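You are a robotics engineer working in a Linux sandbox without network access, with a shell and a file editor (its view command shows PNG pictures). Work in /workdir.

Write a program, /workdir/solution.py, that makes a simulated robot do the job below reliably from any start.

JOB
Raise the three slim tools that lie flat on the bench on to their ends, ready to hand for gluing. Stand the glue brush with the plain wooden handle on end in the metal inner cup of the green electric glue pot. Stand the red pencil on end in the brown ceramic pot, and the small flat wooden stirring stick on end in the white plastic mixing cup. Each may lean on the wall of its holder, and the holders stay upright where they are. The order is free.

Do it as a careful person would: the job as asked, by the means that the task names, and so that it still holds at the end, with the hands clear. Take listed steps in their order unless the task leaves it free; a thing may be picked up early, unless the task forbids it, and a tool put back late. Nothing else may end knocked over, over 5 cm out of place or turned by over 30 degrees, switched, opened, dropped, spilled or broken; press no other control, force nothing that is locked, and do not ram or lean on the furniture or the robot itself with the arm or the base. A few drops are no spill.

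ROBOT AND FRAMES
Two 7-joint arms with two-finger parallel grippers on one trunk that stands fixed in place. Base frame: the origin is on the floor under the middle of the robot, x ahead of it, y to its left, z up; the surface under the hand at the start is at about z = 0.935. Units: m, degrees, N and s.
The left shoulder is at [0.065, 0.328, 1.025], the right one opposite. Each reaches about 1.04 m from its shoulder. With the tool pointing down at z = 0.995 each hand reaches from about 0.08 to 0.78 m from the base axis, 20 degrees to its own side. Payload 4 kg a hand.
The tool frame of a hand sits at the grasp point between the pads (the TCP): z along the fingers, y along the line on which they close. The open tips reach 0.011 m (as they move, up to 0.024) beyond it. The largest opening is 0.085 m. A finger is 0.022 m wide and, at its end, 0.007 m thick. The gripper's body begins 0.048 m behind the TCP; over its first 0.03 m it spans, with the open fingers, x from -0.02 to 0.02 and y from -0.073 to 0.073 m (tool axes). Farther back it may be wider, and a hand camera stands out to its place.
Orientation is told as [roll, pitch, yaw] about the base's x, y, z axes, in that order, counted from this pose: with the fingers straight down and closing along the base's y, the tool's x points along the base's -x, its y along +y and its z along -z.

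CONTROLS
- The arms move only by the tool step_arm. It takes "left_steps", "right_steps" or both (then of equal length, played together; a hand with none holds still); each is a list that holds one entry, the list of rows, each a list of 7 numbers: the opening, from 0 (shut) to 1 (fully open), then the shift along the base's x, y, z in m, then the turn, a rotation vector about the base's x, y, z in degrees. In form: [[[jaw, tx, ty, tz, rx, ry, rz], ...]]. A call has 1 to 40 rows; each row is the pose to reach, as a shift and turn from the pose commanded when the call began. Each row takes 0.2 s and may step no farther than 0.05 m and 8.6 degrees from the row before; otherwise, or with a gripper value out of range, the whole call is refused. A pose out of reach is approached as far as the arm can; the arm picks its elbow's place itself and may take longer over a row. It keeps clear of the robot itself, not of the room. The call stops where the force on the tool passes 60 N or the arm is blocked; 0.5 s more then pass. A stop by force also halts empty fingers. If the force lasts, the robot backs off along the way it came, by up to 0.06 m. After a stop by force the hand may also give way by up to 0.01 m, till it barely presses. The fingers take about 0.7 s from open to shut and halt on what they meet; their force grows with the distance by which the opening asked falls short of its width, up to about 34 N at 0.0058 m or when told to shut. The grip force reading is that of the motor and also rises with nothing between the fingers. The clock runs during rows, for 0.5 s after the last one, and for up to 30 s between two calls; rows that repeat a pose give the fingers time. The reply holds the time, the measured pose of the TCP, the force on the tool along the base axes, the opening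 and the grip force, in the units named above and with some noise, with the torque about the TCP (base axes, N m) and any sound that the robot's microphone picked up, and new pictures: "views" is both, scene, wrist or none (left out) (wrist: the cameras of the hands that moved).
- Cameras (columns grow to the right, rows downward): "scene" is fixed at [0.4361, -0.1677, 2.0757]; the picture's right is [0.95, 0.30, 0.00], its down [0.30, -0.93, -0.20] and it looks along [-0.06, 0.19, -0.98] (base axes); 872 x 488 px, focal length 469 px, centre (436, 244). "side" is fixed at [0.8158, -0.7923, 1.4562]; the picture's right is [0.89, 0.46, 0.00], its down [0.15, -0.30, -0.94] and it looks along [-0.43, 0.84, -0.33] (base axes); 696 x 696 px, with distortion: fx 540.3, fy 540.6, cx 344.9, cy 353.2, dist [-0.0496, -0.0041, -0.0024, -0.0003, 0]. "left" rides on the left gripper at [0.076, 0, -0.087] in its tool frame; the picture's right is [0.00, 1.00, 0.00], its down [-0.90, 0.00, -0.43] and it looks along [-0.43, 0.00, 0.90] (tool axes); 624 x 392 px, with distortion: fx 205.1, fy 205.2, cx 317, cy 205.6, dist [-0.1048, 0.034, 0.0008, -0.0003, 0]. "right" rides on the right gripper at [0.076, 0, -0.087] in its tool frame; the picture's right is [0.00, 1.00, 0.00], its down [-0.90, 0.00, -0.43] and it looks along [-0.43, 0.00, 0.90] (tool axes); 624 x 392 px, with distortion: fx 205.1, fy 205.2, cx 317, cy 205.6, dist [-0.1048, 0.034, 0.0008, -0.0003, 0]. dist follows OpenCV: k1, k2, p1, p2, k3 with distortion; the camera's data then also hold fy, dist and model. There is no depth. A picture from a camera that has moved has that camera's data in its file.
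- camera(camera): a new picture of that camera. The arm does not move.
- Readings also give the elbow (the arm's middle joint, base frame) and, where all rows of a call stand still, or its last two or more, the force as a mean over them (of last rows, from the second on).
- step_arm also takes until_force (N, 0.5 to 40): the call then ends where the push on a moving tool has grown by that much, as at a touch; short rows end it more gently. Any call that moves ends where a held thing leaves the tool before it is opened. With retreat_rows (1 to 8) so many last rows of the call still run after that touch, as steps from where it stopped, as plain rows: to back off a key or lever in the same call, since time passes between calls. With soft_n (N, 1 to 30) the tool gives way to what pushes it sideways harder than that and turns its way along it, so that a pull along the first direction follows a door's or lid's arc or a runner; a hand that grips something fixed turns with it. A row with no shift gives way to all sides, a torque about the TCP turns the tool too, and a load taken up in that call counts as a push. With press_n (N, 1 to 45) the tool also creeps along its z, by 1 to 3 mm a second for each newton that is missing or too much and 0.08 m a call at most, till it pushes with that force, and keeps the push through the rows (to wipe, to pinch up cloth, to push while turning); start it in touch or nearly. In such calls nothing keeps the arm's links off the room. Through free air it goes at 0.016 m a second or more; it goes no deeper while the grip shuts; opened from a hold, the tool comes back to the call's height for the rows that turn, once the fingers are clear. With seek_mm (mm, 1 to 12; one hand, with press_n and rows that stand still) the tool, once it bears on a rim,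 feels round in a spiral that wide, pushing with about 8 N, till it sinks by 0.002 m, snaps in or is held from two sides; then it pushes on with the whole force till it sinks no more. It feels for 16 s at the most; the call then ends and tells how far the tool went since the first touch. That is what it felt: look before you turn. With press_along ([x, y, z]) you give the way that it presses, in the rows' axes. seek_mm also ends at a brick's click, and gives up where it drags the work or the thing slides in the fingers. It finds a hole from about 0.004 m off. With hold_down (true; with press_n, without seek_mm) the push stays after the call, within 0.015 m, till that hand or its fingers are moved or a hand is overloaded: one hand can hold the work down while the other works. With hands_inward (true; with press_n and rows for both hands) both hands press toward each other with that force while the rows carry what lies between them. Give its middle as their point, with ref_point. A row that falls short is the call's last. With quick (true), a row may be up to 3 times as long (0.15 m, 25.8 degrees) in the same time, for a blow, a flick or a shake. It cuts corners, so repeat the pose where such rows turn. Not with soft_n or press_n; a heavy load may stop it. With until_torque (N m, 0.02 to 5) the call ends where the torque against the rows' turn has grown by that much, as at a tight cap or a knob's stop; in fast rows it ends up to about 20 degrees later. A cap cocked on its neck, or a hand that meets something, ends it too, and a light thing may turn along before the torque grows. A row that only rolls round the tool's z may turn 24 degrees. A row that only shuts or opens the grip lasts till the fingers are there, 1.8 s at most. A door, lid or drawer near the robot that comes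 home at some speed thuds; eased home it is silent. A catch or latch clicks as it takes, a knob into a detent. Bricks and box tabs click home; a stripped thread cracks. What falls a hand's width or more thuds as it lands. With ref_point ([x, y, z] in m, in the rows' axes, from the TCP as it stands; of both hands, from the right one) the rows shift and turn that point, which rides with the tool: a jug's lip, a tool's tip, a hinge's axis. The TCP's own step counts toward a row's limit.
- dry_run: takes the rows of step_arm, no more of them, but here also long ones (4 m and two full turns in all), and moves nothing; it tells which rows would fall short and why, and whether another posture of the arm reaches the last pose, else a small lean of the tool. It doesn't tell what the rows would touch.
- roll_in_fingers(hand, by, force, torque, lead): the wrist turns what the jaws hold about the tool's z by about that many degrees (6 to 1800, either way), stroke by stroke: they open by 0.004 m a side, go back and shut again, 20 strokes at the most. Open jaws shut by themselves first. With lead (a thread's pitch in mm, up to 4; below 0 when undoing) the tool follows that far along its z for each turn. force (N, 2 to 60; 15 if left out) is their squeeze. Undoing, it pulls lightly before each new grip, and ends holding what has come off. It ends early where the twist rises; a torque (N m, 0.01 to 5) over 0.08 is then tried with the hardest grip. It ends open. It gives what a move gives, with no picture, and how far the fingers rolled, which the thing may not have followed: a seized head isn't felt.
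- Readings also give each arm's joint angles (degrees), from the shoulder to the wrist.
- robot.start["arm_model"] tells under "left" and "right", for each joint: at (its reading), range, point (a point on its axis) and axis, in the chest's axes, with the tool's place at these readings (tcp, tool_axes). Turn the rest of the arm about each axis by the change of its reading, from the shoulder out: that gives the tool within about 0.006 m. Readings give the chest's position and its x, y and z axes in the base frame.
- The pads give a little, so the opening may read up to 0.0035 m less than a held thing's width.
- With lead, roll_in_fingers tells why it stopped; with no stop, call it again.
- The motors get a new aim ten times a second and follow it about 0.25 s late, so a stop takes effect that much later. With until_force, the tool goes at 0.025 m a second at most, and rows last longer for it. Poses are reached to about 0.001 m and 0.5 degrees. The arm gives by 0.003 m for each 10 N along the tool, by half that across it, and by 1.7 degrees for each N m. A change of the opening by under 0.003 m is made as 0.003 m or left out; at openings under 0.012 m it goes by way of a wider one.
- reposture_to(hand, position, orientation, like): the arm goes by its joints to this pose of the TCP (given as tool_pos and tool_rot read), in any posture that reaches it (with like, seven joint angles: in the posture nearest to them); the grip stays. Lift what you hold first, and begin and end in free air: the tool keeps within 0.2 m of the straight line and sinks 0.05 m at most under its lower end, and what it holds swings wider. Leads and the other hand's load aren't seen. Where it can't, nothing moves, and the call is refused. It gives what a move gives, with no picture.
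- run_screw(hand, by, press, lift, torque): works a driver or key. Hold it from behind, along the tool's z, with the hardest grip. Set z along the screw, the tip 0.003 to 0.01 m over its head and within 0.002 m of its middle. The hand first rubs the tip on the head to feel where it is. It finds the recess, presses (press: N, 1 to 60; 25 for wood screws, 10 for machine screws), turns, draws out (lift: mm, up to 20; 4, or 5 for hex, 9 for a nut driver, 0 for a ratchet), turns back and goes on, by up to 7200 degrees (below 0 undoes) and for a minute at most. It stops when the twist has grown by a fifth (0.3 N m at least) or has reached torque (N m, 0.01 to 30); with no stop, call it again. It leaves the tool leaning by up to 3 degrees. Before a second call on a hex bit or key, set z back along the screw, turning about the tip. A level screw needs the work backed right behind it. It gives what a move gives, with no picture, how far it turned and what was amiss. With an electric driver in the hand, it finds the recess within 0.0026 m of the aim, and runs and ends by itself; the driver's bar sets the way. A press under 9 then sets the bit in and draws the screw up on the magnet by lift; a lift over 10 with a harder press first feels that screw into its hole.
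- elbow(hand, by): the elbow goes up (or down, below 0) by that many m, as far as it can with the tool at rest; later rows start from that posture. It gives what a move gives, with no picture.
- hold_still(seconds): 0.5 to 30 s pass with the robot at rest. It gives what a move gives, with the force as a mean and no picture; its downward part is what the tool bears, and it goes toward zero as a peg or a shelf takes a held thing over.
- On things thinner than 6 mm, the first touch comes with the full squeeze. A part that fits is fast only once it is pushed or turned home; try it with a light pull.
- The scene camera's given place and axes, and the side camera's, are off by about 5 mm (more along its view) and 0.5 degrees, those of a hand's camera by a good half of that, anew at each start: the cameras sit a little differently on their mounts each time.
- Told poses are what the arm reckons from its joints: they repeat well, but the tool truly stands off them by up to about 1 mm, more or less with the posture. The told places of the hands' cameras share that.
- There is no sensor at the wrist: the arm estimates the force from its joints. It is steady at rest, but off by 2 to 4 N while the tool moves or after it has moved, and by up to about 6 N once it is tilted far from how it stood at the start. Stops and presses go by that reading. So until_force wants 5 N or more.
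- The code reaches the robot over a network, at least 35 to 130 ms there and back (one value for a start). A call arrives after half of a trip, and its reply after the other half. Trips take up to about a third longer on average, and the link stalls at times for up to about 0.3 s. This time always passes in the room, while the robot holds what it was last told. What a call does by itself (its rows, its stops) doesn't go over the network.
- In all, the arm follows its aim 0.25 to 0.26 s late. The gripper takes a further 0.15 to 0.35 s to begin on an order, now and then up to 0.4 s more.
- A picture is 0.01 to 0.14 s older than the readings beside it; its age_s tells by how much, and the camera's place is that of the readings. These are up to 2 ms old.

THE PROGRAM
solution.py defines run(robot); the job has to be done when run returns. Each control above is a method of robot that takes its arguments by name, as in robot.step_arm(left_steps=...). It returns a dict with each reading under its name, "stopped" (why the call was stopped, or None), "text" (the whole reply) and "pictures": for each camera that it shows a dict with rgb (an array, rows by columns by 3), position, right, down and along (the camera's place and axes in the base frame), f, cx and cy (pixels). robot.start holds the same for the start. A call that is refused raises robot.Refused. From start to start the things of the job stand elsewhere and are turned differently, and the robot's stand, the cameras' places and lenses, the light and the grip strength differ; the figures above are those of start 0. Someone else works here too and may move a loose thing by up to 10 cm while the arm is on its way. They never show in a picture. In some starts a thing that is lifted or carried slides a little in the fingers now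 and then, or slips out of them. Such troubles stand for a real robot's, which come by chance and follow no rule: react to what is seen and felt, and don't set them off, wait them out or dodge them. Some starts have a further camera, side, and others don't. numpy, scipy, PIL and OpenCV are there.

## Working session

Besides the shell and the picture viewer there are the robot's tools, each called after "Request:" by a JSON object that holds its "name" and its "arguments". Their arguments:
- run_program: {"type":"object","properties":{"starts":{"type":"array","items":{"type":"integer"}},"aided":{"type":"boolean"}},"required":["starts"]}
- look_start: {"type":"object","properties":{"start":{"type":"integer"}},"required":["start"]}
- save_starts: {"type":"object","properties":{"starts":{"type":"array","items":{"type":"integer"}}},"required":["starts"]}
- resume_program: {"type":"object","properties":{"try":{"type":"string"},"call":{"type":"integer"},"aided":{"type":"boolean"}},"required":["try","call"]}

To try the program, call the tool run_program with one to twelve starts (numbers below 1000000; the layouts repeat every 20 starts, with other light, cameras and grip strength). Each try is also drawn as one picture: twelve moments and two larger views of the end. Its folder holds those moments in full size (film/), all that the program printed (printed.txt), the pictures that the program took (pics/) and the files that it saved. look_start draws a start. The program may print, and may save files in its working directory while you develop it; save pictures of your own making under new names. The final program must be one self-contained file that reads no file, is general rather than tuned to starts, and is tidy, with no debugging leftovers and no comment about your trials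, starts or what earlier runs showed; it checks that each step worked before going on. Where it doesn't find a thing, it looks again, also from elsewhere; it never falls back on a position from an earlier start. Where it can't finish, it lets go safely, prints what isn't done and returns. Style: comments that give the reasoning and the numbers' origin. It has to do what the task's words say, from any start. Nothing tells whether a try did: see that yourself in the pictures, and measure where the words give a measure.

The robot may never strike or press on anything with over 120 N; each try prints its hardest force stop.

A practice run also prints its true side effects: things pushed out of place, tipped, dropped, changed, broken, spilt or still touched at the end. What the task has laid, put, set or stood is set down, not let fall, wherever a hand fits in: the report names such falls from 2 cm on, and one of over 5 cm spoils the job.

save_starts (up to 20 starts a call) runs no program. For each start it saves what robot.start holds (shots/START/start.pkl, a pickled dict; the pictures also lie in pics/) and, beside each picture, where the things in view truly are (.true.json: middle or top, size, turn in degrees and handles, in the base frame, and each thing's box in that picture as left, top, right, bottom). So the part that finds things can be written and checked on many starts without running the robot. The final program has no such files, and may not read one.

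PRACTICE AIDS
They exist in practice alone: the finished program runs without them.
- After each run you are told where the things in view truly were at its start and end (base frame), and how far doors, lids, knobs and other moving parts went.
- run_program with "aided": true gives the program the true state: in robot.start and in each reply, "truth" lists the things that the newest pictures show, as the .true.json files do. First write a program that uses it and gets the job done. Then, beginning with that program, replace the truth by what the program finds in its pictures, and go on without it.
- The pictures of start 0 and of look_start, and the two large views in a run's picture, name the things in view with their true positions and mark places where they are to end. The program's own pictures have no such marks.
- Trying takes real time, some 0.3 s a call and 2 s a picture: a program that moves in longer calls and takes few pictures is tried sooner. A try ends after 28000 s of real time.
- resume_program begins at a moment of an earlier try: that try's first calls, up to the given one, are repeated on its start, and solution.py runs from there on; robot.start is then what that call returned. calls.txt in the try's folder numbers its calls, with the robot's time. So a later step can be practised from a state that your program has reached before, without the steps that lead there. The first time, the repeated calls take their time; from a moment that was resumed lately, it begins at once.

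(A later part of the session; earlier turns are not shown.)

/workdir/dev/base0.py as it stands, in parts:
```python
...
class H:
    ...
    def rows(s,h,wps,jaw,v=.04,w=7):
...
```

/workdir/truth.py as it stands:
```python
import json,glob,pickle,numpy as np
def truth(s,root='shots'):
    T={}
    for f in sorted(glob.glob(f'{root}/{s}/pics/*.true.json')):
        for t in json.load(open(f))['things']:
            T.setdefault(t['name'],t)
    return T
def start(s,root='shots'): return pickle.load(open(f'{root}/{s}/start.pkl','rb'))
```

```bash
cd /workdir; cat > dev/p1_head.py <<'E'
"""Stand the glue brush, the pencil and the stirring stick on end in their holders.

For each tool: find it and its holder, plan a pinch near its upper end, look again from close by,
grip, swing it upright, look at tool and holder once more, lower it to the holder's floor, let go
and see that it stands. All lengths are in m, all angles in degrees, places in the base frame.
"""
import itertools
from collections import namedtuple

import cv2
import numpy as np
from scipy import ndimage, optimize
from scipy.spatial.transform import Rotation

# ---------------------------------------------------------------------------------------------
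# The things. Sizes are those of the things themselves; every place is found in the pictures.
# ---------------------------------------------------------------------------------------------
BENCH = 0.935                   # height of the bench top, from the task
UP = np.array([0.0, 0.0, 1.0])

# radius and rim: of the mouth. base: radius at the foot. floor: height of the inside floor.
# lean: how a tool is let go, so that with its foot in the middle it is about 0.01 from the rim.
Holder = namedtuple("Holder", "name radius base rim floor lean")
POT = Holder("glue pot", 0.053, 0.053, BENCH + 0.150, BENCH + 0.055, 19.0)
JAR = Holder("brown pot", 0.029, 0.029, BENCH + 0.085, BENCH + 0.006, 10.0)
CUP = Holder("mixing cup", 0.038, 0.028, BENCH + 0.085, BENCH + 0.004, 15.0)

# holds: distances from the middle, toward the upper end, at which the tool may be pinched.
Tool = namedtuple("Tool", "name length width thick holds holder")
BRUSH = Tool("glue brush", 0.200, 0.014, 0.016, (0.040, 0.055, 0.070), POT)
PENCIL = Tool("pencil", 0.172, 0.008, 0.008, (0.032, 0.046, 0.060), JAR)
STICK = Tool("stirring stick", 0.160, 0.012, 0.006, (0.034, 0.047, 0.060), CUP)
TOOLS = (BRUSH, STICK, PENCIL)

# A tool in space: its lower end (the brush's bristles) and the unit vector from there to its top.
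Rod = namedtuple("Rod", "foot axis")


def unit(v):
    return v / np.linalg.norm(v, axis=-1, keepdims=True)


def heading(angle):
    """The level unit vector at this angle from the base's x."""
    a = np.radians(angle)
    return np.stack([np.cos(a), np.sin(a), 0 * a], -1)


def wrap(angle):
    return (angle + 180.0) % 360.0 - 180.0


def along_rod(rod, length, count):
    """Evenly spaced points from foot to top; rods may be stacked along leading axes."""
    steps = np.linspace(0, length, count)[:, None]
    return rod.foot[..., None, :] + steps * rod.axis[..., None, :]


E
cat > dev/p3_plan.py <<'E'
# ---------------------------------------------------------------------------------------------
# Planning. A pose is [x, y, z, yaw, pitch]: the line on which the fingers close stays level, so
# a pinch from above and a swing about that line is all that standing a tool up needs.
# ---------------------------------------------------------------------------------------------
DOWN = np.diag([-1.0, 1.0, -1.0])   # the tool's axes at roll = pitch = yaw = 0
FULL = 0.085                        # largest opening
PICK_OPENING = 0.032                # 0.009 to spare on each side of the widest tool
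RELEASE_OPENING = 0.040
TIP_REACH = 0.024                   # of the nearly shut fingertips beyond the TCP
TIP_HALF = 0.011                    # half a finger's width
HOVER = 0.10                        # above the pinch: fingertips and tool clear the small holders
TRAVEL = BENCH + 0.235              # TCP height at which the fingertips clear a standing pencil
OVER_RIM = 0.03                     # of the tool's foot, before it is lowered
SIDES = {"left": 1.0, "right": -1.0}
REJECT = 1000.0                     # a plan that costs this much is not carried out


def rotation(rpy):
    return Rotation.from_euler("xyz", rpy, degrees=True).as_matrix() @ DOWN


def axes_of(pose):
    """The tool's axes as columns, for poses stacked in any shape."""
    ahead, pitch = heading(pose[..., 3]), np.radians(pose[..., 4:5])
    x = -np.cos(pitch) * ahead + np.sin(pitch) * UP
    z = -np.sin(pitch) * ahead - np.cos(pitch) * UP
    return np.stack([x, np.cross(z, x), z], -1)


def pose_of(position, axes):
    yaw = np.degrees(np.arctan2(-axes[0, 1], axes[1, 1]))
    return np.array([*position, yaw, np.degrees(np.arctan2(axes[2, 0], -axes[2, 2]))])


def to_world(pose, points):
    """Points in the tool frame, (..., n, 3), placed by poses (..., 5)."""
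    return pose[..., None, :3] + points @ np.swapaxes(axes_of(pose), -1, -2)


def raised(pose, by):
    out = np.array(pose, float)
    out[..., 2] += by
    return out


def at_least(pose, height):
    return raised(pose, np.maximum(0.0, height - pose[..., 2]))


def backed(pose, by):
    """The pose drawn back along the fingers."""
    out = np.array(pose, float)
    out[..., :3] -= by * axes_of(pose)[..., 2]
    return out


def between(corners, counts):
    """Straight legs through corner poses, with so many steps each: (..., sum(counts), 5)."""
    legs = [a[..., None, :] + np.arange(1, n + 1)[:, None] / n * (b - a)[..., None, :]
            for a, b, n in zip(corners, corners[1:], counts)]
    return np.concatenate(legs, -2)


def parking(hand):
    """Beside the work, high enough to swing the hand round, and out of the scene camera's way."""
    return np.array([0.32, 0.48 * SIDES[hand], BENCH + 0.265])


class Arm:
    """The arm's kinematics, to tell beforehand how near a path takes each joint to its end."""

    def __init__(self, start, hand):
        model, chest = start["arm_model"][hand], np.array(start["chest axes"])
        origin = np.array(start["chest position"])
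        self.at = np.array(model["at"])
        self.low, self.high = np.array(model["range"]).T
        self.points = origin + np.array(model["point"] + [model["tcp"]]) @ chest
        self.axes = unit(np.array(model["axis"]) @ chest)
        self.tool = (np.array(model["tool_axes"]) @ chest).T
        self.cross = [np.cross(np.eye(3), axis) for axis in self.axes]
        self.postures = self.parked_postures(hand)

    def forward(self, q):
        """For joint angles (n, 7): points on the 7 axes and the TCP, the axes, the tool's axes."""
        angle = np.radians(q - self.at)[..., None, None]
        turn = np.broadcast_to(np.eye(3), (len(q), 3, 3))
        points, axes = [np.broadcast_to(self.points[0], (len(q), 3))], []
        for j, k in enumerate(self.cross):
            axes.append(turn @ self.axes[j])
            turn = turn @ (np.eye(3) + np.sin(angle[:, j]) * k + (1 - np.cos(angle[:, j])) * (k @ k))
            points.append(points[-1] + turn @ (self.points[j + 1] - self.points[j]))
        return np.stack(points, 1), np.stack(axes, 1), turn @ self.tool

    def step(self, q, pose):
        """The smallest joint move toward the pose: the arm's own way of following rows."""
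        points, axes, tool = self.forward(q)
        twist = 0.5 * np.cross(tool, axes_of(pose), axis=1).sum(2)
        error = np.concatenate([pose[:, :3] - points[:, 7], twist], 1)
        jacobian = np.concatenate([np.cross(axes, points[:, 7:] - points[:, :7]), axes], 2)
        gram = np.swapaxes(jacobian, 1, 2) @ jacobian + 1e-4 * np.eye(6)
        return np.degrees(jacobian @ np.linalg.solve(gram, error[..., None]))[..., 0], points

    def follow(self, q, paths):
        """Joint angles at the end of paths (n, steps, 5), and what each path costs the joints."""
        spare, jerk, miss, low = np.full((4, len(q)), [[180.0], [0.0], [0.0], [9.0]])
        for pose in np.swapaxes(paths, 0, 1):
            before = q
            for _ in range(2):
                move, points = self.step(q, pose)
                q = q + np.clip(move, -40, 40)
            spare = np.minimum(spare, np.minimum(q - self.low, self.high - q).min(1))
            jerk = np.maximum(jerk, np.abs(q - before).max(1))
            miss = np.maximum(miss, np.linalg.norm(points[:, 7] - pose[:, :3], axis=1))
            low = np.minimum(low, points[:, 3, 2])
        # 15 degrees to spare cover the few by which the arm departs from this model. Big joint
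        # moves for a small step mean a singular posture. The elbow is to stay over everything.
        cost = (np.maximum(0, 15 - spare) ** 2 / 15 + 0.3 * np.maximum(0, jerk - 22)
                + 100 * np.maximum(0, BENCH + 0.30 - low))
        return q, cost + REJECT * ((spare < 2) | (miss > 0.02))

    def parked_postures(self, hand):
        """Postures at the parking place with the elbow up and out: the wrist bent either way,
        each with the hand rolled to four angles across the last joint's range."""
        q = np.array([[-80.0, 30.0, -110.0, 80.0, 30.0, 100.0, 60.0]])
        pose = np.array([[*parking(hand), 90 * SIDES[hand], 0.0]])
        for _ in range(20):
            q = q + 0.5 * self.step(q, pose)[0]
        flipped = q + [0, 0, 0, 0, -180, -2 * q[0, 5], 0]
        return np.array([[*p[0, :6], roll] for p in (q, flipped) for roll in (-135, -45, 45, 135)])

    def pose(self, q):
        points, _, tool = self.forward(q[None])
        return pose_of(points[0, 7], tool[0])


def hand_spheres(opening):
    """Spheres [x, y, z, radius] in the tool frame that cover the hand, as seen from the side."""
    half = opening / 2
    spheres = [[0, 0, -0.095, 0.042], [0, 0, -0.14, 0.046], [0, 0, -0.19, 0.046],   # palm, wrist
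               [0, 0, -0.24, 0.048], [0, 0, -0.30, 0.060],
               [-0.038, 0, -0.10, 0.032], [0.078, 0, -0.098, 0.027]]                # boxes on it
    for s in (1, -1):
        spheres += [[0.006, s * (half + 0.003), 0.017, 0.007],                      # fingertip
                    [-0.006, s * (half + 0.003), 0.017, 0.007],
                    [0, s * (half + 0.005), 0.0, 0.012],
                    [0, s * (half + 0.018), -0.022, 0.016],                         # linkage
                    [0, s * (half / 2 + 0.037), -0.043, 0.017],
                    [0, s * 0.054, -0.066, 0.017], [0, s * 0.018, -0.048, 0.022],
                    [0.075, s * 0.028, -0.147, 0.026]]                              # white plate
    return np.array(spheres)


class Room:
    """What hand and tool must keep off: upright cylinders, balls and the back of the bench."""

    def __init__(self, pot):
        self.pot = pot
        x, y = pot
        # [x, y, radius, top]. Around the glue pot, as measured in the pictures: its housing, the
        # thermometer on its far rim, the glue jar, the bottles. Then the robot's mast and shoulders.
        self.posts = [[x, y, 0.080, BENCH + 0.130], [x + 0.05, y, 0.012, BENCH + 0.195],
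                      [x - 0.01, y + 0.20, 0.040, BENCH + 0.10],
                      [x + 0.11, y + 0.31, 0.11, BENCH + 0.30],
                      [-0.07, 0.0, 0.06, 2.0], [0.06, 0.33, 0.06, 1.09], [0.06, -0.33, 0.06, 1.09]]
        self.rims = []      # [x, y, radius, top] of holders that a tool may enter
        self.balls = []     # [x, y, z, radius]

    def gaps(self, points):
        """The distance from each point to the nearest obstacle (the bench top is not one)."""
        x, y, z = np.moveaxis(points.astype(np.float32), -1, 0)

        def corner(side, above):
            outside = np.hypot(np.maximum(side, 0), np.maximum(above, 0))
            return outside + np.minimum(np.maximum(side, above), 0)

        # The piano keys and trays begin 0.235 before the pot's axis and are 0.055 high; the shelf
        # begins 0.04 before it, 0.44 above the bench.
        gap = np.minimum(corner(self.pot[0] - 0.235 - x, z - BENCH - 0.055),
                         corner(self.pot[0] - 0.04 - x, BENCH + 0.44 - z))
        for px, py, radius, top in self.posts + self.rims:
            gap = np.minimum(gap, corner(np.hypot(x - px, y - py) - radius, z - top))
        for px, py, pz, radius in self.balls:
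            gap = np.minimum(gap, np.sqrt((x - px) ** 2 + (y - py) ** 2 + (z - pz) ** 2) - radius)
        return gap

    def hand_gap(self, poses, opening):
        """The hand's least clearance along paths (n, steps, 5); only fingers may near the bench."""
        spheres = hand_spheres(opening)
        points = to_world(poses, spheres[:, :3])
        over_bench = np.where(spheres[:, 2] < -0.03, points[..., 2] - BENCH, 1.0)
        return (np.minimum(self.gaps(points), over_bench) - spheres[:, 3]).min((-1, -2))

    def tool_gap(self, poses, held, tool):
        """The least clearance of the held tool (rods in the tool frame, one for each path)."""
        points = to_world(poses, along_rod(held, tool.length, 8)[:, None])
        return (np.minimum(self.gaps(points), points[..., 2] - BENCH) - tool.width / 2).min((-1, -2))


def crowding(gap, wanted):
    """The cost of a clearance: none at the wanted one, 20 at a touch, and rising fast beyond."""
    return 20 * np.maximum(0, 1 - gap / wanted) ** 2 + 4000 * np.maximum(0, -gap)


# flip: the end that lies as the rod's top goes down. side: 1 if the hand's camera is on the side
# of the end that goes down, else -1. tilt: of the fingers toward that end. hold: as in Tool.holds.
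Pinch = namedtuple("Pinch", "flip side tilt hold")


def pinch_pose(tool, rod, pinch, bench=BENCH):
    """The pose that pinches the lying rod, and the rod as it then sits in the tool frame."""
    middle = rod.foot + rod.axis * tool.length / 2
    axis = -rod.axis if pinch.flip else rod.axis
    tilt = np.radians(pinch.tilt)
    position = middle + axis * (pinch.hold + TIP_REACH * np.sin(tilt))
    # The lowest corner of the pads goes right down to the bench: the stick is only 0.006 thick.
    position[2] = bench + 0.0005 + TIP_REACH * np.cos(tilt) + TIP_HALF * np.sin(tilt)
    yaw = np.degrees(np.arctan2(pinch.side * axis[1], pinch.side * axis[0]))
    pose = np.array([*position, yaw, pinch.side * pinch.tilt])
    axes = axes_of(pose)
    return pose, Rod((middle - axis * tool.length / 2 - position) @ axes, axis @ axes)


def standing_pose(holder, centre, held, yaw):
    """The poses at which held rods stand in the holder, leaning away from the hand."""
    slant = np.degrees(np.arctan2(-held.axis[..., 0], -held.axis[..., 2]))
    pose = np.stack(np.broadcast_arrays(0.0, 0.0, 0.0, yaw, np.sign(slant) * holder.lean - slant), -1)
    foot = to_world(pose, held.foot[..., None, :])[..., 0, :]
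    pose[..., :3] = np.array([*centre, holder.floor + 0.003]) - foot
    return pose


def plan_carry(arm, room, tool, centre, q, begin, held):
    """For n arms that hold the tool at the poses begin: the cheapest way into the holder for each.
    Returns its cost and its corners (n, 3, 5): a via pose, over the rim, and standing."""
    holder = tool.holder
    turns, humps = np.meshgrid(np.arange(-240.0, 241.0, 20.0), [0.0, 0.06] if len(q) < 20 else [0.02])
    which = np.repeat(np.arange(len(q)), turns.size)
    turn, hump = np.tile(turns.ravel(), len(q)), np.tile(humps.ravel(), len(q))
    held = Rod(held.foot[which], held.axis[which])
    stand = standing_pose(holder, centre, held, begin[which, 3] + turn)
    over = raised(stand, holder.rim - holder.floor + OVER_RIM)
    via = raised((begin[which] + over) / 2, hump)
    way = between([begin[which], via, over], [10, 10])
    last = between([over, stand, backed(stand, 0.07)], [3, 2])
    cost = arm.follow(q[which], np.concatenate([way, last], 1))[1]
    cost += np.abs(turn) / 90 + 10 * np.linalg.norm(over - begin[which], axis=1, keepdims=True)[:, 0] * 0 + 20 * hump
    ok = cost < REJECT
    held_ok = Rod(held.foot[ok], held.axis[ok])
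    cost[ok] += (crowding(room.hand_gap(way[ok, 1::2], tool.width), 0.04)
                 + crowding(room.hand_gap(last[ok], RELEASE_OPENING), 0.025)
                 + crowding(room.tool_gap(way[ok], held_ok, tool), 0.022))
    if holder is POT:
        # The brush is to lean on the rim well away from the thermometer at the pot's far side.
        lean = unit(to_world(stand, held.axis[:, None])[:, 0, :2] - stand[:, :2])
        cost += 100 * np.maximum(0, lean[:, 0] - np.cos(np.radians(50)))
    best = cost.reshape(len(q), -1).argmin(1) + np.arange(len(q)) * turns.size
    return cost[best], np.stack([via, over, stand], 1)[best]


Plan = namedtuple("Plan", "cost hand pinch posture pose")


def plan_pick(arm, hand, room, tool, rod, centre, q_now):
    """The ways in which this arm can fetch the tool and stand it up, cheapest first. It may set
    out as it stands (posture None), or after changing to one of its parked postures."""
    flips = (False,) if tool is BRUSH else (False, True)    # the bristles go into the glue
    # With the camera on the side that the hand leans to, 20 degrees bring it near the bench.
    leans = [(1, 0), (1, 15), (1, 30), (-1, 0), (-1, 15)]
    pinches = [Pinch(flip, *lean, hold) for flip in flips for lean in leans for hold in tool.holds]
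    poses, helds = zip(*[pinch_pose(tool, rod, pinch) for pinch in pinches])
    poses, held = np.array(poses), Rod(*map(np.array, zip(*helds)))
    cost = crowding(room.hand_gap(between([raised(poses, HOVER), poses], [6]), PICK_OPENING), 0.02)
    # With the camera on the side of the foot, it sees both foot and holder while lowering.
    # A pinch near the middle has the least of the tool's weight to bear as a twist.
    cost += [6 * (p.side < 0) + 60 * (p.hold - tool.holds[0]) for p in pinches]

    postures = np.vstack([q_now, arm.postures])
    starts = np.array([arm.pose(q) for q in postures])
    i, j, k = np.indices((len(pinches), len(postures), 2)).reshape(3, -1)
    goal = poses[i].copy()
    turn = wrap(goal[:, 3] - starts[j, 3])
    goal[:, 3] = starts[j, 3] + turn - k * 360 * np.sign(turn)      # the short or the long way round
    keep = np.abs(goal[:, 3] - starts[j, 3]) < np.where(j == 0, 270, 120)
    i, j, goal = i[keep], j[keep], goal[keep]
    way = between(approach(starts[j], goal) + [goal, raised(goal, HOVER)], [2, 16, 3, 3, 3])
    q, strain = arm.follow(postures[j], way)
    cost = cost[i] + strain + 3 * (j > 0) + np.abs(goal[:, 3] - starts[j, 3]) / 180

    best = np.argsort(cost)[:120]
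    best = best[cost[best] < REJECT]
    if not len(best):
        return []
    i, j, goal = i[best], j[best], goal[best]
    cost = cost[best] + plan_carry(arm, room, tool, centre, q[best], raised(goal, HOVER),
                                   Rod(held.foot[i], held.axis[i]))[0]
    return [Plan(cost[n], hand, pinches[i[n]], postures[j[n]] if j[n] else None, goal[n])
            for n in np.argsort(cost) if cost[n] < REJECT]


def approach(start, goal):
    """The corners of the way from start to hovering over goal: up, across and down."""
    return [start, at_least(start, TRAVEL), at_least(goal, TRAVEL), raised(goal, HOVER)]


E
cat > dev/t_plan.py <<'E'
import sys,time; sys.path.insert(0,'.')
from truth import *
exec(open('dev/p1_head.py').read()+open('dev/p3_plan.py').read())
np.set_printoptions(precision=3,suppress=True,linewidth=170)
TN={POT:'glue pot liner',JAR:'brush jar',CUP:'mixing cup'}
for s in range(20):
    S=start(s);T=truth(s); arms={h:Arm(S,h) for h in SIDES}
    cen={h:np.array(T[n]['centre'][:2]) for h,n in TN.items()}
    rods={}
    for t in TOOLS:
        a=heading(180. if t is BRUSH else T[t.name]['yaw']); rods[t]=Rod(np.array(T[t.name]['centre'])-a*t.length/2,a)
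    done=[]
    for t in TOOLS:
        room=Room(cen[POT])
        for h,c in cen.items(): room.rims.append([*c,h.radius,h.rim])
        for o in TOOLS:
            if o in done: room.posts.append([*cen[o.holder],o.holder.radius+.025,o.holder.floor+o.length])
            elif o is not t: room.balls+=[[*p,o.width/2] for p in along_rod(rods[o],o.length,10)]
        t0=time.time(); out=[]
        for h in SIDES:
            P=plan_pick(arms[h],h,room,t,rods[t],cen[t.holder],np.array(S[h+'_joint angles']))
            if P: out.append(P[0])
        p=min(out,key=lambda p:p.cost)
        print(s,t.name[:6],[(o.hand[0],round(o.cost,1)) for o in out],tuple(p.pinch),None if p.posture is None else p.posture[4:].round(),p.pose,'gap',room.hand_gap(p.pose[None,None],PICK_OPENING),round(time.time()-t0,1))
        done.append(t)
E
python3 dev/t_plan.py 2>&1 | sed 's/np.float64//g'
```

```text
0 glue b [('l', (80.1))] (False, 1, 0, 0.055) None [  0.295   0.233   0.96  180.      0.   ] gap [0.047] 0.1
0 stirri [('l', (5.1)), ('r', (9.0))] (True, 1, 0, 0.034) None [0.403 0.152 0.96  3.    0.   ] gap [0.03] 0.2
0 pencil [('r', (2.5))] (False, 1, 0, 0.032) None [ 0.42 -0.19  0.96 33.    0.  ] gap [0.048] 0.2
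1 glue b [('l', (36.7))] (False, 1, 0, 0.055) None [   0.245    0.233    0.96  -180.       0.   ] gap [0.024] 0.3
1 stirri [('l', (4.3)), ('r', (2.7))] (False, 1, 15, 0.034) None [   0.303   -0.076    0.962 -154.      15.   ] gap [0.035] 0.7
1 pencil [('r', (4.0))] (True, 1, 30, 0.032) None [   0.246   -0.403    0.962 -112.      30.   ] gap [0.046] 0.5
2 glue b [('l', (84.1))] (False, 1, 0, 0.04) None [  0.21    0.283   0.96  180.      0.   ] gap [0.029] 0.1
2 stirri [('l', (4.4)), ('r', (3.8))] (True, 1, 15, 0.034) None [  0.236   0.081   0.962 -73.     15.   ] gap [0.027] 0.4
2 pencil [('l', (23.5)), ('r', (4.9))] (True, 1, 15, 0.032) None [   0.24    -0.036    0.962 -181.      15.   ] gap [0.051] 0.7
3 glue b [('l', (36.8))] (False, 1, 0, 0.055) None [   0.245    0.233    0.96  -180.       0.   ] gap [0.05] 0.3
3 stirri [('l', (8.8)), ('r', (2.5))] (False, 1, 15, 0.034) None [   0.276    0.001    0.962 -104.      15.   ] gap [0.049] 0.5
3 pencil [('r', (2.6))] (False, 1, 0, 0.032) None [ 0.444 -0.239  0.96   9.     0.   ] gap [0.024] 0.4
4 glue b [('l', (93.1))] (False, 1, 0, 0.055) None [  0.295   0.183   0.96  180.      0.   ] gap [0.003] 0.3
4 stirri [('l', (2.8)), ('r', (15.6))] (True, 1, 15, 0.034) None [  0.306   0.112   0.962 112.     15.   ] gap [0.051] 0.6
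4 pencil [('r', (11.8))] (False, -1, 15, 0.032) None [  0.324  -0.272   0.962  46.    -15.   ] gap [0.051] 0.7
5 glue b [('l', (71.0))] (False, 1, 0, 0.055) None [   0.295    0.233    0.96  -180.       0.   ] gap [0.05] 0.3
5 stirri [('l', (7.6)), ('r', (2.0))] (True, 1, 15, 0.034) None [  0.344  -0.159   0.962 -90.     15.   ] gap [0.027] 0.7
5 pencil [('l', (16.0)), ('r', (7.0))] (False, 1, 15, 0.032) None [   0.403   -0.157    0.962 -105.      15.   ] gap [0.017] 0.6
6 glue b [('l', (46.2))] (False, 1, 0, 0.055) None [   0.295    0.183    0.96  -180.       0.   ] gap [0.05] 0.2
6 stirri [('l', (6.5))] (True, 1, 0, 0.047) None [   0.339    0.021    0.96  -100.       0.   ] gap [0.05] 0.3
Traceback (most recent call last):
  File "/workdir/dev/t_plan.py", line 23, in <module>
    p=min(out,key=lambda p:p.cost)
ValueError: min() iterable argument is empty
```

```bash
cd /workdir; cat > dev/t_plan2.py <<'E'
exec(open('dev/t_plan.py').read().split('for s in range(20)')[0])
s=int(sys.argv[1]); t=TOOLS[int(sys.argv[2])]; h=sys.argv[3]
S=start(s);T=truth(s); arm=Arm(S,h); print(arm.postures.round(), [arm.pose(q).round(2) for q in arm.postures[:2]])
cen={h:np.array(T[n]['centre'][:2]) for h,n in TN.items()}
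room=Room(cen[POT])
for hh,c in cen.items(): room.rims.append([*c,hh.radius,hh.rim])
a=heading(180. if t is BRUSH else T[t.name]['yaw']); rod=Rod(np.array(T[t.name]['centre'])-a*t.length/2,a)
for pinch in [Pinch(False,1,0,t.holds[1]),Pinch(False,-1,0,t.holds[1]),Pinch(False,1,15,t.holds[1]),Pinch(False,-1,15,t.holds[1])]:
    pose,held=pinch_pose(t,rod,pinch); print(pinch,pose)
    for dy in range(-90,91,30):
        yaw=dy+(0 if pinch.side>0 else 180)
        st=standing_pose(t.holder,cen[t.holder],held,float(yaw))
        res=[]
        for q0 in arm.postures:
            p0=arm.pose(q0); g=st.copy(); g[3]=p0[3]+wrap(g[3]-p0[3])
            q,c=arm.follow(q0[None],between([p0,raised(g,.12),g],[20,4])[None]); res.append((c[0],q[0]))
        c,q=min(res,key=lambda r:r[0]); print('  ',dy,st,'gap',room.hand_gap(st[None,None],.04),round(c,1),q.round())
E
python3 dev/t_plan2.py 0 0 left | sed 's/np.float64//g'
```

```text
[[ -89.   35. -117.   78.   34.  115. -135.]
 [ -89.   35. -117.   78.   34.  115.  -45.]
 [ -89.   35. -117.   78.   34.  115.   45.]
 [ -89.   35. -117.   78.   34.  115.  135.]
 [ -89.   35. -117.   78. -146. -115. -135.]
 [ -89.   35. -117.   78. -146. -115.  -45.]
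 [ -89.   35. -117.   78. -146. -115.   45.]
 [ -89.   35. -117.   78. -146. -115.  135.]] [array([  0.32,   0.48,   1.2 , -61.46,   0.  ]), array([   0.32,    0.48,    1.2 , -151.46,   -0.  ])]
Pinch(flip=False, side=1, tilt=0, hold=0.055) [  0.295   0.233   0.96  180.      0.   ]
   -90 [  0.775   0.115   1.145 -90.    -71.   ] gap [-0.042] 1060.2 [  -3.   72. -127.   -6. -127. -102.   78.]
   -60 [  0.792   0.12    1.145 -60.    -71.   ] gap [0.005] 14.5 [ -31.   71.  -95.   62. -145.  -41.   41.]
   -30 [  0.805   0.133   1.145 -30.    -71.   ] gap [-0.003] 6.7 [-31.  56. -81.  85. 106.  24. 126.]
   0 [  0.81    0.15    1.145   0.    -71.   ] gap [0.005] 6.5 [-12.  44. -61.  85. 118.  51.  84.]
   30 [  0.805   0.167   1.145  30.    -71.   ] gap [-0.003] 6.2 [ 11.  50. -48.  64. 108.  81.  82.]
   60 [  0.792   0.18    1.145  60.    -71.   ] gap [0.005] 1080.2 [ 38.  77. -31. -12. -73. -98. -69.]
   90 [  0.775   0.185   1.145  90.    -71.   ] gap [0.007] 1093.2 [ 39.  89. -21. -14. 127. 113. 114.]
Pinch(flip=False, side=-1, tilt=0, hold=0.055) [ 0.295  0.233  0.96  -0.     0.   ]
   -90 [ 0.775  0.115  1.145 90.    71.   ] gap [-0.042] 1060.3 [  -3.   72. -127.   -6.   53.  102.   78.]
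   -60 [  0.792   0.12    1.145 120.     71.   ] gap [0.005] 14.5 [ -31.   71.  -95.   62. -145.  -41. -139.]
   -30 [  0.805   0.133   1.145 150.     71.   ] gap [-0.003] 6.7 [-31.  56. -81.  85. 106.  24. -54.]
   0 [  0.81    0.15    1.145 180.     71.   ] gap [0.005] 6.5 [-12.  44. -61.  85. 118.  51. -96.]
   30 [  0.805   0.167   1.145 210.     71.   ] gap [-0.003] 6.2 [ 11.  50. -48.  64. 108.  81. -98.]
   60 [  0.792   0.18    1.145 240.     71.   ] gap [0.005] 1097.1 [ 33.  71. -50.   7. 122. 102. -79.]
   90 [  0.775   0.185   1.145 270.     71.   ] gap [0.007] 1093.9 [  43.   81.   -4.  -14.  -40. -121.  116.]
Pinch(flip=False, side=1, tilt=15, hold=0.055) [  0.289   0.233   0.962 180.     15.   ]
   -90 [  0.775   0.115   1.151 -90.    -56.   ] gap [-0.004] 1094.4 [ -10.   71. -127.   14.   57.  101. -116.]
   -60 [  0.792   0.12    1.151 -60.    -56.   ] gap [0.011] 1013.8 [ -20.   70. -108.   46. -120.  -67.   29.]
   -30 [  0.805   0.133   1.151 -30.    -56.   ] gap [-0.] 7.6 [ -25.   57.  -89.   68. -103.  -47.  -22.]
   0 [  0.81    0.15    1.151   0.    -56.   ] gap [0.006] 7.3 [-10.  46. -68.  69.  90.  57. 116.]
   30 [  0.805   0.167   1.151  30.    -56.   ] gap [-0.] 7.0 [ 11.  51. -54.  48.  94.  83. 101.]
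   60 [  0.792   0.18    1.151  60.    -56.   ] gap [0.011] 1082.5 [  27.   63.  -61.   15.  -61. -110.  -79.]
   90 [  0.775   0.185   1.151  90.    -56.   ] gap [-0.004] 1221.3 [   7.   36.  -78.   19. -106. -144.  193.]
Pinch(flip=False, side=-1, tilt=15, hold=0.055) [  0.289   0.233   0.962  -0.    -15.   ]
   -90 [ 0.775  0.115  1.151 90.    56.   ] gap [-0.004] 1047.2 [  -3.   67. -122.   -2. -123. -105. -108.]
   -60 [  0.792   0.12    1.151 120.     56.   ] gap [0.011] 1014.0 [ -20.   70. -108.   46.   60.   67.   29.]
   -30 [  0.805   0.133   1.151 150.     56.   ] gap [-0.] 7.6 [-25.  57. -89.  68.  77.  47. -22.]
   0 [  0.81    0.15    1.151 180.     56.   ] gap [0.006] 7.3 [-10.  46. -68.  69.  90.  57. -64.]
   30 [  0.805   0.167   1.151 210.     56.   ] gap [-0.] 7.0 [ 11.  51. -54.  48.  94.  83. -79.]
   60 [  0.792   0.18    1.151 240.     56.   ] gap [0.011] 1035.8 [ 30.  63. -47.  11. 104. 107. -78.]
   90 [  0.775   0.185   1.151 270.     56.   ] gap [-0.004] 1223.5 [ 27.  45. -45.  17.  95. 153. -88.]
```

```bash
cd /workdir; python3 - <<'E'
s=open('dev/p3_plan.py').read()
def rep(a,b,n=1):
    global s
    assert s.count(a)>=1,a
    s=s.replace(a,b)
rep('''# Planning. A pose is [x, y, z, yaw, pitch]: the line on which the fingers close stays level, so
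# a pinch from above and a swing about that line is all that standing a tool up needs.''','''# Planning. A pose is [x, y, z, yaw, pitch, bank]. Pitch swings the hand about the line on which
# the fingers close, which is what stands a pinched tool up; bank then leans it to the side.''')
rep('''    ahead, pitch = heading(pose[..., 3]), np.radians(pose[..., 4:5])
    x = -np.cos(pitch) * ahead + np.sin(pitch) * UP
    z = -np.sin(pitch) * ahead - np.cos(pitch) * UP
''','''    ahead, pitch, bank = heading(pose[..., 3]), np.radians(pose[..., 4:5]), np.radians(pose[..., 5:])
    up = np.cos(bank) * UP - np.sin(bank) * np.cross(UP, ahead)
    x = -np.cos(pitch) * ahead + np.sin(pitch) * up
    z = -np.sin(pitch) * ahead - np.cos(pitch) * up
''')
rep('''    yaw = np.degrees(np.arctan2(-axes[0, 1], axes[1, 1]))
    return np.array([*position, yaw, np.degrees(np.arctan2(axes[2, 0], -axes[2, 2]))])
''','''    yaw, bank, pitch = Rotation.from_matrix(axes @ DOWN).as_euler("ZXY", degrees=True)
    return np.array([*position, yaw, pitch, bank])
''')
rep("(..., 5)","(..., 6)");rep("sum(counts), 5)","sum(counts), 6)");rep("steps, 5)","steps, 6)");rep("(n, 3, 5)","(n, 3, 6)")
rep("[0.32, 0.48 * SIDES[hand], BENCH + 0.265]","[0.29, 0.46 * SIDES[hand], BENCH + 0.255]")
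rep("[[-80.0, 30.0, -110.0, 80.0, 30.0, 100.0, 60.0]]","[[-110.0, 18.0, -115.0, 86.0, 17.0, 98.0, 60.0]]")
rep("90 * SIDES[hand], 0.0]])","90 * SIDES[hand], 0.0, 0.0]])")
rep("pinch.side * pinch.tilt])","pinch.side * pinch.tilt, 0.0])")
a=s.index("def standing_pose"); b=s.index("Plan = namedtuple")
s=s[:a]+'''def standing_pose(holder, centre, held, yaw, aside):
    """The poses at which held rods stand in the holder. They lean away from the hand, so that it
    can draw back freely, or by the angle aside to its left or right."""
    slant = np.degrees(np.arctan2(-held.axis[..., 0], -held.axis[..., 2]))
    ahead, left, _ = np.moveaxis(heading(aside), -1, 0) * holder.lean * np.sign(slant)
    pose = np.stack(np.broadcast_arrays(0.0, 0.0, 0.0, yaw, ahead - slant, -left), -1)
    foot = to_world(pose, held.foot[..., None, :])[..., 0, :]
    pose[..., :3] = np.array([*centre, holder.floor + 0.003]) - foot
    return pose


def plan_carry(arm, room, tool, centre, q, begin, held, humps=(0.0, 0.06)):
    """For n arms that hold the tool at the poses begin: the cheapest way into the holder for each.
    Returns its cost and its corners (n, 3, 6): a via pose, over the rim, and standing."""
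    holder = tool.holder
    asides = (-60.0, 60.0) if holder is POT else (0.0,)
    which, turn, aside, hump = [g.ravel() for g in np.meshgrid(
        np.arange(len(q)), np.arange(-240.0, 241.0, 20.0), asides, humps, indexing="ij")]
    held = Rod(held.foot[which], held.axis[which])
    stand = standing_pose(holder, centre, held, begin[which, 3] + turn, aside)
    over = raised(stand, holder.rim - holder.floor + OVER_RIM)
    via = raised((begin[which] + over) / 2, hump)
    way = between([begin[which], via, over], [10, 10])
    last = between([over, stand, backed(stand, 0.07)], [3, 2])
    cost = arm.follow(q[which], np.concatenate([way, last], 1))[1] + np.abs(turn) / 90 + 20 * hump
    ok = cost < REJECT
    cost[ok] += (crowding(room.hand_gap(way[ok, 1::2], tool.width), 0.04)
                 + crowding(room.hand_gap(last[ok], RELEASE_OPENING), 0.025)
                 + crowding(room.tool_gap(way[ok], Rod(held.foot[ok], held.axis[ok]), tool), 0.022))
    if holder is POT:
        # The brush is to lean on the rim well away from the thermometer at the pot's far side.
        lean = unit(to_world(stand, held.axis[:, None])[:, 0, :2] - stand[:, :2])
        cost += 30 * np.maximum(0, lean[:, 0] - np.cos(np.radians(65)))
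    best = cost.reshape(len(q), -1).argmin(1) + np.arange(len(q)) * (len(cost) // len(q))
    return cost[best], np.stack([via, over, stand], 1)[best]


'''+s[b:]
rep("Rod(held.foot[i], held.axis[i]))[0]","Rod(held.foot[i], held.axis[i]), humps=(0.02,))[0]")
open('dev/p3_plan.py','w').write(s)
t=open('dev/t_plan.py').read()
t=t.replace("np.array(S[h+'_joint angles'])","arms[h].postures[2]").replace("for s in range(20):","for s in range(20):").replace(",round(time.time()-t0,1))",",round(time.time()-t0,1)) if t is BRUSH or p.cost>8 else 0")
open('dev/t_plan.py','w').write(t)
E
python3 dev/t_plan.py 2>&1 | sed 's/np.float64//g'
```

```text
0 glue b [('l', (11.2))] (False, 1, 15, 0.04) None [  0.304   0.233   0.962 180.     15.      0.   ] gap [0.047] 0.7
1 glue b [('l', (14.7)), ('r', (27.8))] (False, 1, 15, 0.04) [ 26. 108. -45.] [   0.254    0.233    0.962 -180.      15.       0.   ] gap [0.027] 0.7
2 glue b [('l', (30.1))] (False, 1, 0, 0.055) None [  0.195   0.283   0.96  180.      0.      0.   ] gap [0.016] 0.2
3 glue b [('l', (14.7)), ('r', (27.1))] (False, 1, 15, 0.04) [ 26. 108. -45.] [   0.254    0.233    0.962 -180.      15.       0.   ] gap [0.051] 0.5
4 glue b [('l', (20.5)), ('r', (35.3))] (False, 1, 15, 0.04) None [  0.304   0.183   0.962 180.     15.      0.   ] gap [0.006] 0.8
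4 pencil [('r', (8.6))] (True, 1, 0, 0.032) [ 26. 108. -45.] [ 0.373 -0.222  0.96  46.     0.     0.   ] gap [0.025] 0.9
5 glue b [('l', (11.1))] (False, 1, 15, 0.04) None [  0.304   0.233   0.962 180.     15.      0.   ] gap [0.051] 0.5
6 glue b [('l', (11.6)), ('r', (21.1))] (False, 1, 15, 0.04) None [  0.304   0.183   0.962 180.     15.      0.   ] gap [0.038] 0.5
7 glue b [('l', (12.5)), ('r', (18.9))] (False, 1, 15, 0.04) [ 26. 108. -45.] [   0.254    0.183    0.962 -180.      15.       0.   ] gap [0.051] 0.7
8 glue b [('l', (18.2)), ('r', (21.0))] (False, 1, 15, 0.04) [ 26. 108. -45.] [   0.204    0.233    0.962 -180.      15.       0.   ] gap [0.035] 0.6
9 glue b [('l', (11.5)), ('r', (21.1))] (False, 1, 15, 0.04) None [  0.304   0.183   0.962 180.     15.      0.   ] gap [0.021] 0.8
9 pencil [('r', (18.2))] (True, 1, 15, 0.06) None [  0.48   -0.374   0.962 -98.     15.      0.   ] gap [0.005] 0.9
10 glue b [('l', (14.7)), ('r', (27.7))] (False, 1, 15, 0.04) [ 26. 108. -45.] [   0.254    0.233    0.962 -180.      15.       0.   ] gap [0.051] 0.7
11 glue b [('l', (14.7)), ('r', (27.1))] (False, 1, 15, 0.04) [ 26. 108. -45.] [   0.254    0.233    0.962 -180.      15.       0.   ] gap [0.051] 0.7
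12 glue b [('l', (11.1))] (False, 1, 15, 0.04) None [  0.304   0.233   0.962 180.     15.      0.   ] gap [0.051] 0.7
13 glue b [('l', (14.7)), ('r', (27.6))] (False, 1, 15, 0.04) [ 26. 108. -45.] [   0.254    0.233    0.962 -180.      15.       0.   ] gap [0.051] 0.7
14 glue b [('l', (14.7)), ('r', (27.2))] (False, 1, 15, 0.04) [ 26. 108. -45.] [   0.254    0.233    0.962 -180.      15.       0.   ] gap [0.051] 0.7
14 pencil [('r', (8.8))] (True, 1, 0, 0.046) [  26.  108. -135.] [ 0.406 -0.248  0.96   7.     0.     0.   ] gap [0.035] 0.5
15 glue b [('l', (14.7)), ('r', (28.2))] (False, 1, 15, 0.04) [ 26. 108. -45.] [   0.254    0.233    0.962 -180.      15.       0.   ] gap [0.051] 0.6
16 glue b [('l', (18.2)), ('r', (21.0))] (False, 1, 15, 0.04) [ 26. 108. -45.] [   0.204    0.233    0.962 -180.      15.       0.   ] gap [0.035] 0.4
17 glue b [('l', (14.7)), ('r', (27.9))] (False, 1, 15, 0.04) [ 26. 108. -45.] [   0.254    0.233    0.962 -180.      15.       0.   ] gap [0.051] 0.5
18 glue b [('l', (11.6)), ('r', (21.3))] (False, 1, 15, 0.04) None [  0.304   0.183   0.962 180.     15.      0.   ] gap [0.051] 0.5
18 pencil [('l', (50.4)), ('r', (9.5))] (False, 1, 15, 0.032) [ 26. 108. -45.] [  0.367  -0.171   0.962 198.     15.      0.   ] gap [0.035] 0.5
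19 glue b [('l', (11.1))] (False, 1, 15, 0.04) None [  0.304   0.233   0.962 180.     15.      0.   ] gap [0.051] 0.7
```

```bash
cd /workdir; cat > dev/p4_move.py <<'E'
# ---------------------------------------------------------------------------------------------
# Moving
# ---------------------------------------------------------------------------------------------
class Hand:
    """One arm and its gripper: turns paths into rows and keeps the latest readings."""

    def __init__(self, robot, name):
        self.robot, self.name, self.arm = robot, name, Arm(robot.start, name)
        self.jaw = FULL
        self.note(robot.start)
        self.aim = self.pose

    def note(self, reply):
        self.reply = reply
        self.pose = pose_of(reply[self.name + "_tool_pos"], rotation(reply[self.name + "_tool_rot"]))
        self.joints = np.array(reply[self.name + "_joint angles"])
        self.opening = reply[self.name + "_opening"]

    def rows(self, poses):
        """Rows count from the pose last commanded, not from the one measured."""
        turns = Rotation.from_matrix(axes_of(poses) @ axes_of(self.aim).T).as_rotvec(degrees=True)
        jaw = np.full((len(poses), 1), self.jaw / FULL)
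        return {self.name + "_steps": [np.hstack([jaw, poses[:, :3] - self.aim[:3], turns]).tolist()]}

    def play(self, poses, **options):
        """Runs the rows. True if the hand got to the last pose."""
        for first in range(0, len(poses), 40):
            part = poses[first:first + 40]
            self.note(self.robot.step_arm(**self.rows(part), views="none", **options))
            turn = Rotation.from_matrix(axes_of(self.pose) @ axes_of(part[-1]).T).magnitude()
            there = np.linalg.norm(self.pose[:3] - part[-1, :3]) < 0.006 and np.degrees(turn) < 3
            if self.reply["stopped"] or not there:
                self.aim = self.pose
                return False
            self.aim = part[-1]
        return True

    def move(self, corners, pace=1.0, **options):
        """Along straight legs from corners[0], where the hand is, easing in and out."""
        poses = np.vstack([corners[0], between(list(corners), [20] * (len(corners) - 1))])
        poses[0] = self.aim
        poses[0, 3] = corners[0][3] + wrap(self.aim[3] - corners[0][3])
        step = np.diff(poses, axis=0)
        # A row may be 0.05 and 8.6 degrees long; this stays a fifth below that.
        effort = np.maximum(np.linalg.norm(step[:, :3], axis=1) / 0.04,
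                            (np.hypot(step[:, 3], step[:, 4]) + np.abs(step[:, 5])) / 7.0) / pace
        done = np.r_[0, np.cumsum(effort + 1e-9)]
        count = int(np.ceil(done[-1])) + 2
        speed = np.minimum(1, (np.minimum(np.arange(count), np.arange(count)[::-1]) + 1) / 3)
        at = np.cumsum(speed) / speed.sum() * done[-1]
        return self.play(np.stack([np.interp(at, done, column) for column in poses.T], 1), **options)

    def reaches(self, corners):
        """Asks the robot whether it can follow these legs from where it is."""
        poses = between(list(corners), [36 // (len(corners) - 1)] * (len(corners) - 1))
        try:
            return "short" not in self.robot.dry_run(**self.rows(poses))["text"]
        except self.robot.Refused:
            return False

    def grip(self, opening, rows=3):
        """The fingers take up to 0.75 s to begin; the further rows give them time to settle."""
        self.jaw = opening
        return self.play(np.tile(self.aim, (rows, 1)))

    def reposture(self, q):
        pose = self.arm.pose(q)
        angles = Rotation.from_matrix(axes_of(pose) @ DOWN).as_euler("xyz", degrees=True)
        try:
            self.note(self.robot.reposture_to(hand=self.name, position=pose[:3].tolist(),
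                                              orientation=angles.tolist(), like=q.tolist()))
        except self.robot.Refused:
            return False
        self.aim = self.pose
        return not self.reply["stopped"]

    def look(self):
        return self.robot.camera(camera=self.name)["pictures"][self.name]

    def park(self, room):
        """Up and back to the parking place, with the yaw that suits the joints best."""
        start = self.pose
        goal = np.array([[*parking(self.name), start[3] + turn, 0, 0] for turn in range(-200, 201, 20)])
        first = np.tile(at_least(start, TRAVEL), (len(goal), 1))
        way = between([np.tile(start, (len(goal), 1)), first, goal], [3, 20])
        cost = (self.arm.follow(np.tile(self.joints, (len(goal), 1)), way)[1]
                + crowding(room.hand_gap(way[:, 3:], self.jaw), 0.03) + np.abs(goal[:, 3] - start[3]) / 90)
        if self.move([start, first[0], goal[cost.argmin()]]):
            return True
        postures = self.arm.postures
        return self.reposture(postures[np.abs(postures - self.joints).max(1).argmin()])


E
cat > dev/aided1.py <<'E'
TN={POT:'glue pot liner',JAR:'brush jar',CUP:'mixing cup'}
def run(robot):
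    np.set_printoptions(precision=3,suppress=True,linewidth=170)
    hands={h:Hand(robot,h) for h in SIDES}; T={}; LOG=[]
    def upd(r):
        for t in r['truth']: T[t['name']]=t
    upd(robot.start)
    def rod_of(t):
        a=heading(180. if t is BRUSH else T[t.name]['yaw']); return Rod(np.array(T[t.name]['centre'])-a*t.length/2,a)
    def cen(h): return np.array(T[TN[h]]['centre'][:2])
    def snap(tag,h,t,pic=True):
        r=robot.camera(camera=h.name) if pic else h.reply; upd(r)
        seen=t.name in [x['name'] for x in r['truth']]; x=T[t.name]
        c=(np.array(x['centre'])-h.pose[:3])@axes_of(h.pose)
        print(' ',tag,h.reply['clock'],h.reply['stopped'],'err',(1000*(h.pose-h.aim)[:3]).round(1),'op',h.opening,'F',h.reply[h.name+'_ft_force'],'|',seen,'inhand',c*1000,x['centre'],x['yaw'],x['tilt'],x['foot_top_z'],cen(t.holder))
        LOG.append((tag,t.name,h.name,h.pose,h.opening,r['pictures'].get(h.name),dict(T)))
    done=[]
    def room_for(t):
        room=Room(cen(POT))
        for h in TN: room.rims.append([*cen(h),h.radius,h.rim])
        for o in TOOLS:
            if o in done: room.posts.append([*cen(o.holder),o.holder.radius+.025,o.holder.floor+o.length])
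            elif o is not t: room.balls+=[[*p,o.width/2] for p in along_rod(rod_of(o),o.length,10)]
        return room
    for h in hands.values(): print('park',h.park(room_for(None)),h.joints)
    for t in TOOLS:
        upd(robot.camera(camera='scene'))
        room=room_for(t)
        plans=sorted([p for h in hands.values() for p in plan_pick(h.arm,h.name,room,t,rod_of(t),cen(t.holder),h.joints)],key=lambda p:p.cost)
        p=plans[0]; h=hands[p.hand]; print(t.name,round(p.cost,1),p.hand,p.pinch,p.posture)
        if p.posture is not None: print('repost',h.reposture(p.posture),h.joints)
        st=h.pose.copy(); ref=h.arm.pose(p.posture if p.posture is not None else h.joints); st[3]=ref[3]+wrap(st[3]-ref[3])
        print('reach',h.reaches(approach(st,p.pose)+[p.pose]), h.move(approach(st,p.pose)),h.joints)
        snap('hover',h,t)
        rod=rod_of(t); pose,held=pinch_pose(t,rod,p.pinch); pose[3]=h.aim[3]+wrap(pose[3]-h.aim[3])
        if np.abs(pose-p.pose)[:2].max()>.005: print('MOVED',pose,p.pose)
        h.jaw=PICK_OPENING
        h.move([h.aim,raised(pose,HOVER),raised(pose,.012)],pace=.5); h.move([h.aim,pose],pace=.1,until_force=8)
        snap('down',h,t)
        h.grip(0.,5); snap('shut',h,t)
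        h.move([pose,raised(pose,HOVER)],pace=.6); snap('lift',h,t)
        print('   nominal',1000*(held.foot+held.axis*t.length/2))
        if h.opening<.002: print('LOST'); h.grip(FULL); h.park(room); continue
        b=h.aim
        c,cs=plan_carry(h.arm,room_for(t),t,cen(t.holder),h.joints[None],b[None],Rod(held.foot[None],held.axis[None])); via,over,stand=cs[0]
        print('carry',c,stand,h.reaches([b,via,over,stand]),h.move([b,via,over]),h.joints); snap('over',h,t)
        if h.opening<.002: print('LOST'); h.grip(FULL); h.park(room); continue
        s2=standing_pose(t.holder,cen(t.holder),held,stand[3],0.); s2[3:]=stand[3:]
        s2[:3]+=np.array([*cen(t.holder),t.holder.floor+.003])-to_world(s2,held.foot[None])[0]
        if np.abs(s2-stand).max()>.005: print('HOLDER MOVED'); stand=s2; h.move([over,raised(stand,over[2]-stand[2])])
        h.move([h.aim,stand],pace=.12,until_force=7); snap('stand',h,t)
        h.grip(RELEASE_OPENING,5); snap('open',h,t,False)
        h.move([h.aim,backed(h.aim,.07)],pace=.5); snap('back',h,t)
        done.append(t); h.jaw=FULL; print('park',h.park(room_for(None)),h.joints)
    upd(robot.camera(camera='scene'))
    for t in TOOLS: print('END',T[t.name],T[TN[t.holder]])
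    import pickle; pickle.dump(LOG,open('log.pkl','wb'))
E
sed -i 's/leans = \[(1, 0), (1, 15), (1, 30), (-1, 0), (-1, 15)\]/leans = [(1, 0), (1, 15), (1, 30)]/' dev/p3_plan.py
cat dev/p1_head.py dev/p3_plan.py dev/p4_move.py dev/aided1.py > solution.py
```

```text
(no output)
```

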